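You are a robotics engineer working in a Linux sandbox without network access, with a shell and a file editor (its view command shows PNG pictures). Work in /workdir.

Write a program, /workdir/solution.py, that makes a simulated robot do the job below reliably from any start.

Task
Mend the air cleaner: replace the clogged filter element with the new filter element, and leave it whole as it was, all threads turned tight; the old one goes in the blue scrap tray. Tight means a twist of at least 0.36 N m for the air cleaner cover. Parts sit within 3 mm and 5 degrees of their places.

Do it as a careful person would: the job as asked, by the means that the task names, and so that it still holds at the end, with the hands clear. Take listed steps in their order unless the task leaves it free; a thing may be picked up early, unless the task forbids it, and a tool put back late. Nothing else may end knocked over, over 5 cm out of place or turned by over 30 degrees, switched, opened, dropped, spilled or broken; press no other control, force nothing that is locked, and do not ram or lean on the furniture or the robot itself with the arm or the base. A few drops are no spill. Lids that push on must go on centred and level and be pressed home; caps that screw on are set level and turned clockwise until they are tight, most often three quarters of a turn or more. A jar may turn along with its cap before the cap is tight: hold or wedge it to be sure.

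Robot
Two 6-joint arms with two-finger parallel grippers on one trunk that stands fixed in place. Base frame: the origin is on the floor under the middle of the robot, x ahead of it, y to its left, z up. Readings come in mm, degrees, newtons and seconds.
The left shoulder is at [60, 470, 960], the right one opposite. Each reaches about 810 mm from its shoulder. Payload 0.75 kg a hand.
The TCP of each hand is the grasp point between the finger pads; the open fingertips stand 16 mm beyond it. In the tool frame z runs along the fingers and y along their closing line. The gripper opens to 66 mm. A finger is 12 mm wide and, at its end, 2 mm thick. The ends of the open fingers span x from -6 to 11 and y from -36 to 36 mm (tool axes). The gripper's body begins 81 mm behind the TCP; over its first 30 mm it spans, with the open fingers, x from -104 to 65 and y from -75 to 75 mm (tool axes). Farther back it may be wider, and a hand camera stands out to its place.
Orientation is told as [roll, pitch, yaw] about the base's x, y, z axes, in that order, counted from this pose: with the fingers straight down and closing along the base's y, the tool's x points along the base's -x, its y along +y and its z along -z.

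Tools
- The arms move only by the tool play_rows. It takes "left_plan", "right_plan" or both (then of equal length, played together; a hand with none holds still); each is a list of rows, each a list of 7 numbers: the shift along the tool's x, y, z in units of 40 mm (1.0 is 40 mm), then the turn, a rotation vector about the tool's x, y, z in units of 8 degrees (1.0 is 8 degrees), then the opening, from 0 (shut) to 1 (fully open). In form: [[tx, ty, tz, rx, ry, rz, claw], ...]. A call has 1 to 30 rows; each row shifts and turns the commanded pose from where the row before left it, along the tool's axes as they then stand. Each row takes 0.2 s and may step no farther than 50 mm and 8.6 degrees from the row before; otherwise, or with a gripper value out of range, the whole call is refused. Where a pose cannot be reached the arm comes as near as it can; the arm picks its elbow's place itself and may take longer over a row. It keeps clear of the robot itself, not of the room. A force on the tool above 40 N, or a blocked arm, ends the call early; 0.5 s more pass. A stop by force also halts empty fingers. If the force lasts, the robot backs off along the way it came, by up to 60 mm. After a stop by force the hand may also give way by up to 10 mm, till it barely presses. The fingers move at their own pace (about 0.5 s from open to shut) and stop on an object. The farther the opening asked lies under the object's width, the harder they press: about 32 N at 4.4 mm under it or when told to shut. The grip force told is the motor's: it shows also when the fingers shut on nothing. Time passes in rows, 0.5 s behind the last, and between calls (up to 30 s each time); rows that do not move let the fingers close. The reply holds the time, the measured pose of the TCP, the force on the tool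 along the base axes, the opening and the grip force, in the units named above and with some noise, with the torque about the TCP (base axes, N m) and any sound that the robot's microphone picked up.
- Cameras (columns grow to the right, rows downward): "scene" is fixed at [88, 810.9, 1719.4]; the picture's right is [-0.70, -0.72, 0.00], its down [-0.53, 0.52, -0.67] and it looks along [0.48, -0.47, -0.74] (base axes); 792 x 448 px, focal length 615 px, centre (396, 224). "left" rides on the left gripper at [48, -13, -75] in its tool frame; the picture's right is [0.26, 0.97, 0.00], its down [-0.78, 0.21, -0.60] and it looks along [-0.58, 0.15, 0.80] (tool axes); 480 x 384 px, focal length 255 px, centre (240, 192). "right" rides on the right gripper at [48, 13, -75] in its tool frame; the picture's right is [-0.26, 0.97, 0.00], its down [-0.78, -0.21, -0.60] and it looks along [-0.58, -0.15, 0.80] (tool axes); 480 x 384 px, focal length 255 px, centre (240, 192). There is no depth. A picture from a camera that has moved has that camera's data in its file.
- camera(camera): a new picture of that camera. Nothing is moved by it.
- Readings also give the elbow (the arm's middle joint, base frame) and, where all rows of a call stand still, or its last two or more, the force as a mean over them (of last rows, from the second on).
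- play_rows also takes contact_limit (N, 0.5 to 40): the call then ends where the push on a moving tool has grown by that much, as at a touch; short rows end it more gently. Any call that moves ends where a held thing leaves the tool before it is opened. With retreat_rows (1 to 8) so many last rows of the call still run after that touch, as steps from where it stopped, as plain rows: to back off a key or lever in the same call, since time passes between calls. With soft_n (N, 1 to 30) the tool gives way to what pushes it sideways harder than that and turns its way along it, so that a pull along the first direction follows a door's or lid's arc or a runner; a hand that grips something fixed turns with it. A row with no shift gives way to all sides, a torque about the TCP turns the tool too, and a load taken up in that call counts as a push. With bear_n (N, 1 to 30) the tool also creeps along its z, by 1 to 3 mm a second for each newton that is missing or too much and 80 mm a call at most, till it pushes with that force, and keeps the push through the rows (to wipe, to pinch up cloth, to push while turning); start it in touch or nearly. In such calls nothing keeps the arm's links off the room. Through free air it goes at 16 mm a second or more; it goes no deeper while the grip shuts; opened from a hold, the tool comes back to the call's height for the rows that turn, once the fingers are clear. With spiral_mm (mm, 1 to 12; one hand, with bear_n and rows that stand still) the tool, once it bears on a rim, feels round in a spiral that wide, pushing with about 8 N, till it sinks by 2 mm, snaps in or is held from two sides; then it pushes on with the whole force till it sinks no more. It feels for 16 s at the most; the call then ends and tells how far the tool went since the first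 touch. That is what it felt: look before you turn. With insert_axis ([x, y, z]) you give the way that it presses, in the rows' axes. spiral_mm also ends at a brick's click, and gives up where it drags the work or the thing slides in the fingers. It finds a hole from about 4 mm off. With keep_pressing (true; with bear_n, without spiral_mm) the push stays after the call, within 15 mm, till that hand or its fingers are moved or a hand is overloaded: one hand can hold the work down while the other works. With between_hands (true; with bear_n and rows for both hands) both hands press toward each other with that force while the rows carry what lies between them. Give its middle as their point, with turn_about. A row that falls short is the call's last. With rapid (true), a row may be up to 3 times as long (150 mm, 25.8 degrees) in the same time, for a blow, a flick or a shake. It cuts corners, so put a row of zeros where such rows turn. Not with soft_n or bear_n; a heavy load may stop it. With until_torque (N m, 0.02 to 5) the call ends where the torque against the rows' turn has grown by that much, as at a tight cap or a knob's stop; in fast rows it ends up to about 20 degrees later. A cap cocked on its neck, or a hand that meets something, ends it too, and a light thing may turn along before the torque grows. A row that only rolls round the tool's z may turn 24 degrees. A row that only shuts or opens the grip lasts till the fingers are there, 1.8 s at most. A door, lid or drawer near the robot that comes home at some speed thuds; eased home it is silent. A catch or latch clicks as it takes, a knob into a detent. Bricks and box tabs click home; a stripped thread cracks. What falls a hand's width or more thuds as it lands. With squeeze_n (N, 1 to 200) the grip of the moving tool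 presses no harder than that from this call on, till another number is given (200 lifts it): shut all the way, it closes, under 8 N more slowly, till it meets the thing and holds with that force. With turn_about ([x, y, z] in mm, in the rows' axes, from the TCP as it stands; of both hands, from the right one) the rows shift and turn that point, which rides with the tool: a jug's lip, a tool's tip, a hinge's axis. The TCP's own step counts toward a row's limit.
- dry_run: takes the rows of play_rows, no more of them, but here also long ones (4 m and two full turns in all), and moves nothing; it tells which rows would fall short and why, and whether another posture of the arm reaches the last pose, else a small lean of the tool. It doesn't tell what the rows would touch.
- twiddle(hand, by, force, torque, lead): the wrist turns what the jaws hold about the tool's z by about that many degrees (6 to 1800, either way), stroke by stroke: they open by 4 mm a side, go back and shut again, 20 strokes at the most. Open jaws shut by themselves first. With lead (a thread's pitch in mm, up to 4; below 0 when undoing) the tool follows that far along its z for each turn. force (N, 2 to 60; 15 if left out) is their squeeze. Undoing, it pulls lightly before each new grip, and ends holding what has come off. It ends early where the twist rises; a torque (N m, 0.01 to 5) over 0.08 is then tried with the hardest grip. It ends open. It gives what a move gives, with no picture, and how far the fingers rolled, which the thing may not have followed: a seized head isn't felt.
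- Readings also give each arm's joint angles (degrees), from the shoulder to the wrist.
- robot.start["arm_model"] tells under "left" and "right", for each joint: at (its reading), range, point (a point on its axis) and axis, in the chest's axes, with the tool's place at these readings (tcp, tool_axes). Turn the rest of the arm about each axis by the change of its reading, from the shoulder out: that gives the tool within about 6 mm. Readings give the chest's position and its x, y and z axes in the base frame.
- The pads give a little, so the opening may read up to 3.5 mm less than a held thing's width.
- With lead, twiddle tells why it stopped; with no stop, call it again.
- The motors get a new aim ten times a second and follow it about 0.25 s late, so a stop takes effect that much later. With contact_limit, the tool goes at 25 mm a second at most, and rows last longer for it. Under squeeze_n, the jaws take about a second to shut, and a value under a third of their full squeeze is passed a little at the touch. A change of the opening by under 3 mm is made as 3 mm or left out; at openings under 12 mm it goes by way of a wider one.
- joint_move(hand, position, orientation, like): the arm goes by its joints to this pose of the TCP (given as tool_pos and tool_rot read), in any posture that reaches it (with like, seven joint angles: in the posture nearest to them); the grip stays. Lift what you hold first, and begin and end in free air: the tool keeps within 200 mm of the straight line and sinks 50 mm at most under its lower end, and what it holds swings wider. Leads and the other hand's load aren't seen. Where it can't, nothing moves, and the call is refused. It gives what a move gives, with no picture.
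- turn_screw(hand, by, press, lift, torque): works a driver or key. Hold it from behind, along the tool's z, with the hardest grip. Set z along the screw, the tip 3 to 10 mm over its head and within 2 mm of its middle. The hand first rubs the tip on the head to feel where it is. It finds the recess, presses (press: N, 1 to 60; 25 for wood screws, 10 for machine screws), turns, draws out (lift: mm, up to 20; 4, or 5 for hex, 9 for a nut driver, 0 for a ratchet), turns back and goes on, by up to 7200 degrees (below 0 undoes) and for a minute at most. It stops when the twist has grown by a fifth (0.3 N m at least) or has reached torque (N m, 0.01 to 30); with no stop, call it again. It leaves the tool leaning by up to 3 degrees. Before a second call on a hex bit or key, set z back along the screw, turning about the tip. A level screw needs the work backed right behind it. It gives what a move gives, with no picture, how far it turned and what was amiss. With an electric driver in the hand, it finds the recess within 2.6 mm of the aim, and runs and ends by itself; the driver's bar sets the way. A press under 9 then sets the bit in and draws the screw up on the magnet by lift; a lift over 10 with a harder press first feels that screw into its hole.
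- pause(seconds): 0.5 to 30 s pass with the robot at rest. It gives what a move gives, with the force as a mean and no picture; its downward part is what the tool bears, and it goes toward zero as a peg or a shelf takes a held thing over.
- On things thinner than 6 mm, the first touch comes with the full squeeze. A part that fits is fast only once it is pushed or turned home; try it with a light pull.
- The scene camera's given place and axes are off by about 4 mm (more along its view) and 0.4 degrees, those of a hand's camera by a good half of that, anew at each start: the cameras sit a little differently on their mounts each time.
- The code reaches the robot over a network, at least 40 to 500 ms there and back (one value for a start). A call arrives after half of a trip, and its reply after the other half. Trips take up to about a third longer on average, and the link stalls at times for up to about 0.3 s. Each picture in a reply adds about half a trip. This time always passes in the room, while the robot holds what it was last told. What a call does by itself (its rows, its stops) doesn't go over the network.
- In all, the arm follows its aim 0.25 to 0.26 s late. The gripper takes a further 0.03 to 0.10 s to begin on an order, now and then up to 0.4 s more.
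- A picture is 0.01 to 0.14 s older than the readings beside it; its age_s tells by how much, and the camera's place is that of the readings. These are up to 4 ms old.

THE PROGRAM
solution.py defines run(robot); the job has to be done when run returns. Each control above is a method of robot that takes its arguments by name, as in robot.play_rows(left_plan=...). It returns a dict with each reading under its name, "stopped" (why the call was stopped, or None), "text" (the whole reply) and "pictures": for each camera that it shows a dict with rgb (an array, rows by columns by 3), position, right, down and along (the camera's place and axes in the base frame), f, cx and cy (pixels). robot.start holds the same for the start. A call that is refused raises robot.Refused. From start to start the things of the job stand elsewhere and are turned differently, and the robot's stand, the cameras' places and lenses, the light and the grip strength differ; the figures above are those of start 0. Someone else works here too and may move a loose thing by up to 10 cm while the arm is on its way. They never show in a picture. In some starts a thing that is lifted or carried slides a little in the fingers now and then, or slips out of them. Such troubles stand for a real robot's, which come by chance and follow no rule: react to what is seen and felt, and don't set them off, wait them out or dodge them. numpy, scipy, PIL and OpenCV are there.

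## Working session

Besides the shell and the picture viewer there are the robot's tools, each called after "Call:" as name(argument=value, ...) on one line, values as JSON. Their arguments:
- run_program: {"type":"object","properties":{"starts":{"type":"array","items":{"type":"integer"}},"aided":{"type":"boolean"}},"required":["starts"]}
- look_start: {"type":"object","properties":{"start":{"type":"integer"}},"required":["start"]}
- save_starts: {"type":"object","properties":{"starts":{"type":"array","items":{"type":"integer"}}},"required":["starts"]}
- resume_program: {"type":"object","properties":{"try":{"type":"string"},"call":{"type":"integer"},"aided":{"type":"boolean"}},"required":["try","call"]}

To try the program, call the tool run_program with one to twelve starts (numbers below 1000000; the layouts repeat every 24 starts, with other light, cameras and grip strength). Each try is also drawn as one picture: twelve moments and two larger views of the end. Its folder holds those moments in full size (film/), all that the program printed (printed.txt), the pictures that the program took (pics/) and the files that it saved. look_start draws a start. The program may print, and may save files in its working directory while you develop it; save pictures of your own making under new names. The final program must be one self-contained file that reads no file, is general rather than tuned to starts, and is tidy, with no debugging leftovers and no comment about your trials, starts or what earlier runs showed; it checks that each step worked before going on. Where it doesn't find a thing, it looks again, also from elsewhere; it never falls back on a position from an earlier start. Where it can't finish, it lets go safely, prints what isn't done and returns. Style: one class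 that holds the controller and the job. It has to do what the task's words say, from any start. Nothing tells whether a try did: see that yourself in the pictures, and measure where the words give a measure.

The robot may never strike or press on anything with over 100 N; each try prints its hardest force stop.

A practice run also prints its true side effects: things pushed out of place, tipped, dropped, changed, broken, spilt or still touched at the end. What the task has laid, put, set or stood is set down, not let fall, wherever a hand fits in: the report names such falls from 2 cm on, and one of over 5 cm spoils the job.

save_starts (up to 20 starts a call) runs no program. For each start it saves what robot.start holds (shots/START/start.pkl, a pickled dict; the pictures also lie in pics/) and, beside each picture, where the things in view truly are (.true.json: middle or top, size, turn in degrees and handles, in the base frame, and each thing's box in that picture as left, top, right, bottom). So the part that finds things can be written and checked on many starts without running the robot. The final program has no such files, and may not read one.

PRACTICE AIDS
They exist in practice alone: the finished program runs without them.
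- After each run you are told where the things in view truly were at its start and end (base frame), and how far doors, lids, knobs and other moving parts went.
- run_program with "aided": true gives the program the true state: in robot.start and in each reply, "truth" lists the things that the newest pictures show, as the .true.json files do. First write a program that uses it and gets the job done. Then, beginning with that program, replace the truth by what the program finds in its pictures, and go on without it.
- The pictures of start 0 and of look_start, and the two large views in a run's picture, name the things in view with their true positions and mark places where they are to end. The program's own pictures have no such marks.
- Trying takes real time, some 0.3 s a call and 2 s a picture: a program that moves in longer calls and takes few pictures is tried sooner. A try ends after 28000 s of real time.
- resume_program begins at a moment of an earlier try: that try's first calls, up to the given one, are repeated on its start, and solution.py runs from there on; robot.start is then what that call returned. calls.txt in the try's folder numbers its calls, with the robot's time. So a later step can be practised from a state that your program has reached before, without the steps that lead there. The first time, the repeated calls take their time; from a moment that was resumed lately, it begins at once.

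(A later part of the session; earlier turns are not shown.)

```bash
cd /workdir; cat dev/parts/f_find.py dev/parts/g_handle.py dev/parts/h_job.py; cat dev/debug.py dev/build.sh
```

```text
    # ------------------------------------------------------------------- finding and measuring

    def is_like(self, fit, thing):
        """Whether a fitted element has the colours of this one: the new one is the yellower."""
        if thing is not self.old and thing is not self.new:
            return True
        mask = np.zeros_like(fit.picture.blind)
        self.blot(fit.picture, mask, apply(fit.seen, self.hull(thing)), 0)
        rgb = fit.picture.rgb[mask > fit.picture.blind]
        fit.yellow = np.median(np.log(rgb[:, 1] / rgb[:, 2]))
        return (fit.yellow > 0.42) == (thing is self.new)

    def scan(self, picture, thing, around=None):
        """Search a picture for a thing that stands near a point or anywhere on the bench."""
        step = 10 if thing is self.tray else 5
        if around is None:
            height = self.bench + SEAT_HEIGHT * (self.seat is None and thing is self.cover)
            places = grid(np.arange(190, 720, step), np.arange(-620, 620, step), [height])
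        else:
            span = np.arange(-130, 131, step)
            places = around + grid(span, span, [0])
        return self.spot(picture, thing, places, about(Z, thing.yaws), 0.9 * step)

    def survey(self):
        """New pictures of the bench, from the fixed camera and then from both hands."""
        yield self.photograph()
        for arm in self.arms:
            for x, y, swing in ((370, 280, 0), (380, 80, 0), (480, 150, 30), (300, 150, -30),
                                (450, -50, 0), (350, 480, 0)):
                picture = self.look_at(arm, np.array([x, y * arm.side, self.bench]), 340, 20, swing)
                if picture:
                    yield picture
        self.travel(self.arms[0], self.home(self.arms[0]))
        yield self.photograph()

    def find(self, thing):
        """Look around until the thing is seen."""
        thing.pose = None
        for picture in self.survey():
            self.pictures.append(picture)
            fit = self.scan(picture, thing)
            if fit:
                thing.pose = self.levelled(fit.pose, self.bench if self.seat is not None else None)
                return
        raise RuntimeError(f"the {thing.name} is nowhere to be seen")

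    @staticmethod
    def levelled(place, height=None):
        """The upright pose with the same heading, optionally at a given height."""
        level = pose(origin(place), Z * np.degrees(np.arctan2(place[1, 0], place[0, 0])))
        if height is not None:
            level[2, 3] = height
        return level

    def observe(self, arm, thing, picture=None):
        """Look closely for a thing where it is thought to be, and note where it is."""
        picture = picture or self.photograph(arm)
        span = np.arange(-12, 13, 4)
        places = origin(thing.pose) + grid(span, span, [-8, 0, 8])
        turns = about(Z, thing.yaws) @ pose(turn=turn_of(thing.pose))
        fit = (self.spot(picture, thing, places, turns, lean_doubt=4)
               or self.scan(picture, thing, origin(thing.pose)))
        if fit:
            if fit.pose[:3, 0] @ thing.pose[:3, 0] < 0:
                fit.pose = fit.pose @ about(Z, 180)
            thing.pose = fit.pose
        return fit

    def check_hold(self, arm):
        """See how the held thing sits in the fingers, in which it may have slid or tipped."""
        picture, thing = self.photograph(arm), arm.load
        tool = self.tool(arm)
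        span = np.arange(-15, 16, 3)
        places = apply(tool, grid(span, [0], span))
        fits = []
        for tips in ([0], np.arange(-32, 33, 8)):
            for tip in tips:
                held = about(Y, tip) @ arm.grasp
                turn = pose(turn=turn_of(tool @ held))
                fits.append(self.spot(picture, thing, places + tool[:3, :3] @ origin(held),
                                      turn[None], 3, lean_doubt=5))
            fit = max(filter(None, fits), key=lambda fit: fit.match + fit.shown, default=None)
            if fit and fit.match > 0.8:
                break
        if fit is None:
            raise RuntimeError(f"the {thing.name} cannot be made out in the {arm.name} hand")
        arm.grasp = inv(tool) @ fit.pose

    def note_sighting(self, fit):
        """Fit the arms' errors and the seat's place anew, with one more view of the cover."""
        keep = np.eye(6)
        keep[3:, 3:] -= np.outer(fit.seen[:3, 2], fit.seen[:3, 2])
        spread = keep @ fit.spread @ keep + np.diag([0.3 ** 2] * 3 + [0.25 ** 2] * 3)
        fit.weight = inv(np.linalg.cholesky(spread))
        self.sightings.append(fit)

        def misfit(values):
            errors, seat = values[:24].reshape(2, 12), values[24:]
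            misses = [(errors / DOUBT).ravel()]
            for arm, own in zip(self.arms, errors):
                fits = [fit for fit in self.sightings if fit.picture.arm is arm]
                if fits:
                    joints = np.array([fit.picture.joints for fit in fits])
                    seen = np.array([fit.seen for fit in fits])
                    expected = inv(self.hand_eye(arm, joints, own)) @ pose(seat)
                    miss = np.c_[origin(expected) - origin(seen),
                                 np.degrees(np.cross(seen[:, :3, 2], expected[:, :3, 2]))]
                    misses += [fit.weight @ row for fit, row in zip(fits, miss)]
            return np.concatenate(misses)

        values = np.concatenate([arm.errors for arm in self.arms] + [self.seat])
        result = least_squares(misfit, values, loss="soft_l1", f_scale=2, max_nfev=40)
        values, self.misfit = result.x, result.fun
        for arm, errors in zip(self.arms, values[:24].reshape(2, 12)):
            arm.goal = self.forward(arm, self.inverse(arm, arm.goal) + (errors - arm.errors)[:6])
            arm.errors = errors
        self.seat = values[24:]
        self.bench = self.seat[2] - SEAT_HEIGHT
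        self.cover.pose = self.levelled(self.eye(fit.picture) @ fit.seen)
        self.cover.pose[:3, 3] = self.seat

    def calibrate(self, arm):
        """Learn an arm's errors from views of the cover while that is still screwed down."""
        views = [(130, 20, 0, 0), (85, 35, 30 * arm.side, 0), (85, 35, -45 * arm.side, 0),
                 (75, 0, 0, 110), (75, 0, 0, -110), (60, 0, 0, 0),
                 (110, 25, 0, 60), (110, 25, 0, -60), (160, 10, 0, 0)]
        for distance, lean, swing, roll in views:
            if sum(fit.picture.arm is arm for fit in self.sightings) >= 6:
                return
            picture = self.look_at(arm, self.seat + 66 * Z, distance, lean, swing, roll)
            fit = picture and self.observe(arm, self.cover, picture)
            if fit:
                self.pictures.append(picture)
                self.note_sighting(fit)
        if sum(fit.picture.arm is arm for fit in self.sightings) < 4:
            raise RuntimeError(f"the {arm.name} hand had too few good views of the cover")

    # ------------------------------------------------------------------------------ handling

    def backed(self, arm, tool, distance):
        return self.within_reach(arm, tool @ along(-Z, distance), origin(tool))

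    def holding(self, arm, place):
        """The tool pose that holds the load at a place, tipped a little if the reach needs it."""
        return self.within_reach(arm, place @ inv(arm.grasp), origin(place))

    def approach(self, arm, thing, hold):
        """Bring the open fingers round a thing; gives up if that is not where it was."""
        planned = thing.pose
        self.travel(arm, self.backed(arm, planned @ hold, 85))
        for distance in (50, 0):
            fit = self.observe(arm, thing)
            if fit is None or norm((origin(fit.pose) - origin(planned))[:2]) > 25:
                if fit is None:
                    thing.pose = None
                return False
            if fit.pose[2, 2] > np.cos(np.radians(4)):
                middle = origin(fit.pose @ along(Z, thing.height))
                thing.pose = self.levelled(fit.pose)
                thing.pose[:3, 3] = middle - thing.height * Z
            goal = self.backed(arm, thing.pose @ hold, distance)
            self.slide(arm, goal, 12 if distance else 9)
            self.settle(arm, goal, 1.2, 3)
        return True

    def pick(self, thing, planner):
        """Take a thing by the grasp that the planner gives, and lift it clear."""
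        for _ in range(5):
            if thing.pose is None:
                self.find(thing)
            plan = planner()
            if plan.cost > 90:
                raise RuntimeError(f"no hand can get at the {thing.name}")
            arm = plan.arm
            if not self.approach(arm, thing, plan.hold):
                continue
            if self.shut(arm, thing):
                arm.load, arm.grasp = thing, plan.grasp
                self.lift(arm)
                return plan
            self.let_go(arm)
        raise RuntimeError(f"the {thing.name} could not be gripped")

    def lift(self, arm):
        """Raise the load straight up until it is clear of where it stood."""
        start = arm.goal @ arm.grasp
        for height in np.linspace(0, self.hover(start), 8)[1:]:
            self.guide(arm, self.holding(arm, along(Z, height) @ start), 8)

    def let_go(self, arm):
        thing = arm.load
        if thing:
            thing.pose = self.tool(arm) @ arm.grasp
        self.open(arm)
        self.slide(arm, self.backed(arm, arm.goal, 55), 15)

    def lower(self, arm, rest, tolerance):
        """Lower the load onto a place until it is borne; tells how high above it that was."""
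        def above(height):
            return self.holding(arm, along(Z, height) @ rest)

        top = self.hover(rest)
        self.check_hold(arm)
        self.slide(arm, above(top))
        self.settle(arm, above(top), 2 * tolerance, 6)
        for height in np.linspace(top, 18, int(top / 12) + 1)[1:]:
            self.guide(arm, above(height))
            if self.upward_force(arm) > 14:
                raise RuntimeError(f"the {arm.load.name} met something on its way down")
        self.check_hold(arm)
        self.guide(arm, above(14))
        self.settle(arm, above(14), tolerance)
        forces = [2.0, 4.0]
        for height in np.arange(11, -25, -3):
            self.guide(arm, above(height), 3, lift_gain=0)
            force = self.upward_force(arm)
            if force > np.median(forces) + 5:
                return origin(self.tool(arm) @ arm.grasp)[2] - rest[2, 3]
            forces.append(force)
        raise RuntimeError(f"nothing bore the {arm.load.name} where it was to stand")

    def carry(self, arm, rest):
        self.travel(arm, self.holding(arm, along(Z, self.hover(rest) + 12) @ rest))

    def set_down(self, arm, rest, tolerance=3.0):
        self.lower(arm, rest, tolerance)
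        self.guide(arm, along(Z, 3) @ arm.goal, lift_gain=0)
        self.let_go(arm)

    def put_aside(self, arm):
        """Stand the load on a free part of the bench."""
        thing = arm.load
        rests = (self.free_spots(thing)[:, None] @ about(Z, np.arange(0, 360, 12))).reshape(-1, 4, 4)
        rest = rests[self.handling(arm, thing, rests @ inv(arm.grasp), rests[0]).argmin()]
        self.carry(arm, rest)
        self.set_down(arm, rest)

    # -------------------------------------------------------------------------- the cover's thread

    def wing_grip(self, arm, roll):
        """The tool pose on the wing of the cover on the stud, with the wrist near some roll."""
        centred = self.levelled(self.cover.pose)
        centred[:2, 3] = self.seat[:2]
        tools = centred @ along(Z, WING_GRIP) @ DOWN @ about(Z, [0, 180])
        return tools[np.abs(self.inverse(arm, tools)[:, 5] - roll).argmin()]

    def grip_wing(self, arm):
        goal = arm.goal
        for raised in (0, 3, -3):
            self.settle(arm, along(Z, raised) @ goal, 1.2, 2.5)
            if self.shut(arm, self.cover):
                return
            self.open(arm)
        raise RuntimeError("the cover's wing could not be gripped")

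    def wrist_roll(self, arm):
        return self.inverse(arm, arm.command)[5]

    def comes_free(self, arm):
        """Pull lightly on the gripped cover and tell whether it rises."""
        start, height = arm.goal, self.tool(arm)[2, 3]
        for pull in range(6, 35, 4):
            self.guide(arm, self.within_reach(arm, along(Z, pull) @ start, self.seat), lift_gain=0)
            if self.upward_force(arm) < -14:
                break
            if self.tool(arm)[2, 3] > height + 6:
                return True
        self.guide(arm, start, lift_gain=0)
        return False

    def unscrew(self, arm):
        self.travel(arm, self.backed(arm, self.wing_grip(arm, 60), 45))
        if not self.observe(arm, self.cover):
            raise RuntimeError("the cover was not seen on the air cleaner")
        self.slide(arm, self.wing_grip(arm, self.wrist_roll(arm)))
        for stroke in range(24):
            self.grip_wing(arm)
            self.roll(arm, -90 - self.wrist_roll(arm))
            if stroke >= 3 and self.comes_free(arm):
                arm.load, arm.grasp = self.cover, inv(along(Z, WING_GRIP) @ DOWN)
                return
            self.open(arm)
            self.roll(arm, 180)
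            arm.goal = along(Z, 0.6) @ arm.goal
        raise RuntimeError("the cover does not come off")

    def tighten(self, arm):
        for stroke in range(20):
            stopped = self.roll(arm, 90 - self.wrist_roll(arm), 10, until_torque=0.2)
            if stopped:
                for _ in range(12):
                    self.roll(arm, 3)
                    if abs(self.readings[f"{arm.name}_wrist_torque"][2]) > 0.5:
                        break
                self.open(arm)
                self.observe(arm, self.cover)
                return
            self.open(arm)
            self.roll(arm, -180)
            self.observe(arm, self.cover)
            arm.goal = self.wing_grip(arm, -90)
            self.grip_wing(arm)
        raise RuntimeError("the cover does not get tight")

    # ------------------------------------------------------------------------------- the job

    def take_stock(self):
        """Find the parts and calibrate both arms."""
        shots = self.robot.start["pictures"]
        self.pictures = [self.develop(arm, shots[arm.name]) for arm in self.arms]
        self.pictures.append(self.develop(None, shots["scene"]))
        for thing in (self.cover, self.tray, self.new):
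            fits = filter(None, (self.scan(picture, thing) for picture in self.pictures))
            fit = max(fits, key=lambda fit: fit.match + fit.shown, default=None)
            if fit:
                thing.pose = self.levelled(fit.pose, None if thing is self.cover else self.bench)
            else:
                self.find(thing)
            self.seat = origin(self.cover.pose)
        self.near, far = sorted(self.arms, key=lambda arm: norm(arm.shoulder - self.seat))
        self.calibrate(far)
        self.calibrate(self.near)

    def take_cover_off(self):
        arm = self.near
        self.unscrew(arm)
        self.old.pose = pose(self.seat + ELEMENT_SEAT * Z)
        self.lift(arm)
        self.put_aside(arm)

    def scrap_old_element(self):
        picture = self.look_at(self.arms[0], origin(self.tray.pose), 260, 15)
        self.observe(self.arms[0], self.tray, picture)
        self.tray.pose = self.levelled(self.tray.pose, self.bench)
        plan = self.pick(self.old, self.plan_scrapping)
        self.carry(plan.arm, plan.rest)
        self.observe(plan.arm, self.tray)
        self.set_down(plan.arm, plan.rest)
        self.observe(plan.arm, self.old)

    def fit_new_element(self):
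        plan = self.pick(self.new, self.plan_fitting)
        self.carry(plan.arm, plan.rest)
        self.set_down(plan.arm, plan.rest, 0.7)
        self.observe(plan.arm, self.new)

    def put_cover_on(self):
        arm = self.near
        self.pick(self.cover, self.plan_cover)
        rest = self.stance(arm, self.seat + WING_GRIP * Z, 0, roll=-90) @ arm.grasp
        self.carry(arm, rest)
        self.lower(arm, along(Z, 5) @ rest, 0.7)
        self.tighten(arm)
        self.let_go(arm)

    def run(self):
        self.take_stock()
        self.take_cover_off()
        self.scrap_old_element()
        self.fit_new_element()
        self.put_cover_on()
        self.travel(self.near, self.home(self.near))


def run(robot):
    AirCleanerJob(robot).run()


# ---- development logging (not in the final program)
import pickle, traceback, time
np.set_printoptions(precision=1, suppress=True, linewidth=220)
class Debug(AirCleanerJob):
    def __init__(s, robot):
        s.out = open('out.txt', 'w'); s.n = 0; s.ctx = []; s.k = 0
        super().__init__(robot)
    def say(s, *a): print(*a, file=s.out, flush=True)
    def rel(s, p): return p - (s.seat if s.seat is not None else 0)
    def play(s, arm, commands, **o):
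        import inspect
        why = '/'.join(f.function for f in inspect.stack(0)[1:7] if f.function not in ('drive', 'guide', 'inner', 'run', 'route', '<module>', 'attempt'))[:36]
        r = super().play(arm, commands, **o); s.n += (len(commands) + 29) // 30
        R = s.readings; t = s.tool(arm); h = arm.name
        txt = [l for l in R['text'].split('\n') if not l.startswith(('left', 'right', 'clock', 'chest'))]
        s.say(' ', s.n, h[0], why, 't%.0f' % R['clock'], s.rel(origin(t)), 'err', -offset(arm.goal, t), 'trim', arm.trim[:3], 'j7 %.0f' % s.inverse(arm, t)[5], 'F', R[h + '_wrist_force'], 'Tz', R[h + '_wrist_torque'][2], 'w', s.width(arm), R[h + '_finger_force'], *txt)
        return r
    def photograph(s, arm=None):
        p = super().photograph(arm); s.n += 1; p.n = s.n; return p
    def spot(s, picture, thing, *a, **k):
        f = super().spot(picture, thing, *a, **k)
        n = getattr(picture, 'n', 0)
        if f: s.say('SEE', n, thing.name, s.rel(origin(f.pose)), 'top', s.rel(origin(f.pose @ along(Z, thing.height))), 'tilt', np.degrees(f.pose[:2, 2]), 'yaw %.0f' % np.degrees(np.arctan2(f.pose[1, 0], f.pose[0, 0])), 'm %.2f s %.2f n %d y %.2f' % (f.match, f.shown, f.count, getattr(f, 'yellow', 0)), 'sd', np.sqrt(np.diag(f.spread)))
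        else: s.say('SEE', n, thing.name, 'none')
        s.k += 1
        rec = dict(picture=Record(**{k: v for k, v in vars(picture).items() if k not in ('arm', 'rgb')}), hand=picture.arm and picture.arm.name, eye=s.eye(picture), thing=thing.name, args=a, kw=k, seen=f and f.seen, blind=s.blind_spots(picture, thing), n=n)
        if len(a[0]) < 5000: pickle.dump(rec, open('spot%03d.pkl' % s.k, 'wb'))
        return f
    def note_sighting(s, fit):
        super().note_sighting(fit)
        s.say('CAL', s.seat, fit.picture.arm.name, fit.picture.arm.errors, 'rms %.2f max %.1f' % (np.sqrt(np.mean(s.misfit[24:] ** 2)), np.abs(s.misfit[24:]).max()))
    def plan(s, thing, *a, **k):
        p = super().plan(thing, *a, **k)
        if len(s.things) == 4: s.say('PLAN', thing.name, p.arm.name, 'cost %.1f lean %.0f flip %.0f' % (p.cost, p.lean, p.flip), 'from', s.rel(origin(thing.pose)), 'to', s.rel(origin(p.rest)))
        return p
    def check_hold(s, arm):
        g = arm.grasp; super().check_hold(arm); s.say('HOLD', origin(inv(arm.grasp)), 'change', offset(arm.grasp, g))
    def lower(s, *a, **k):
        h = super().lower(*a, **k); s.say('TOUCH %.1f' % h); return h


def run(robot):
    job = Debug(robot)
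    try:
        job.run()
    except Exception:
        job.say(traceback.format_exc()); print(traceback.format_exc()[-600:])
#!/bin/sh
cd /workdir; cat dev/parts/[a-z]_*.py > solution.py
[ "$1" = final ] || cat dev/debug.py >> solution.py
python -m py_compile solution.py && wc -l solution.py
```

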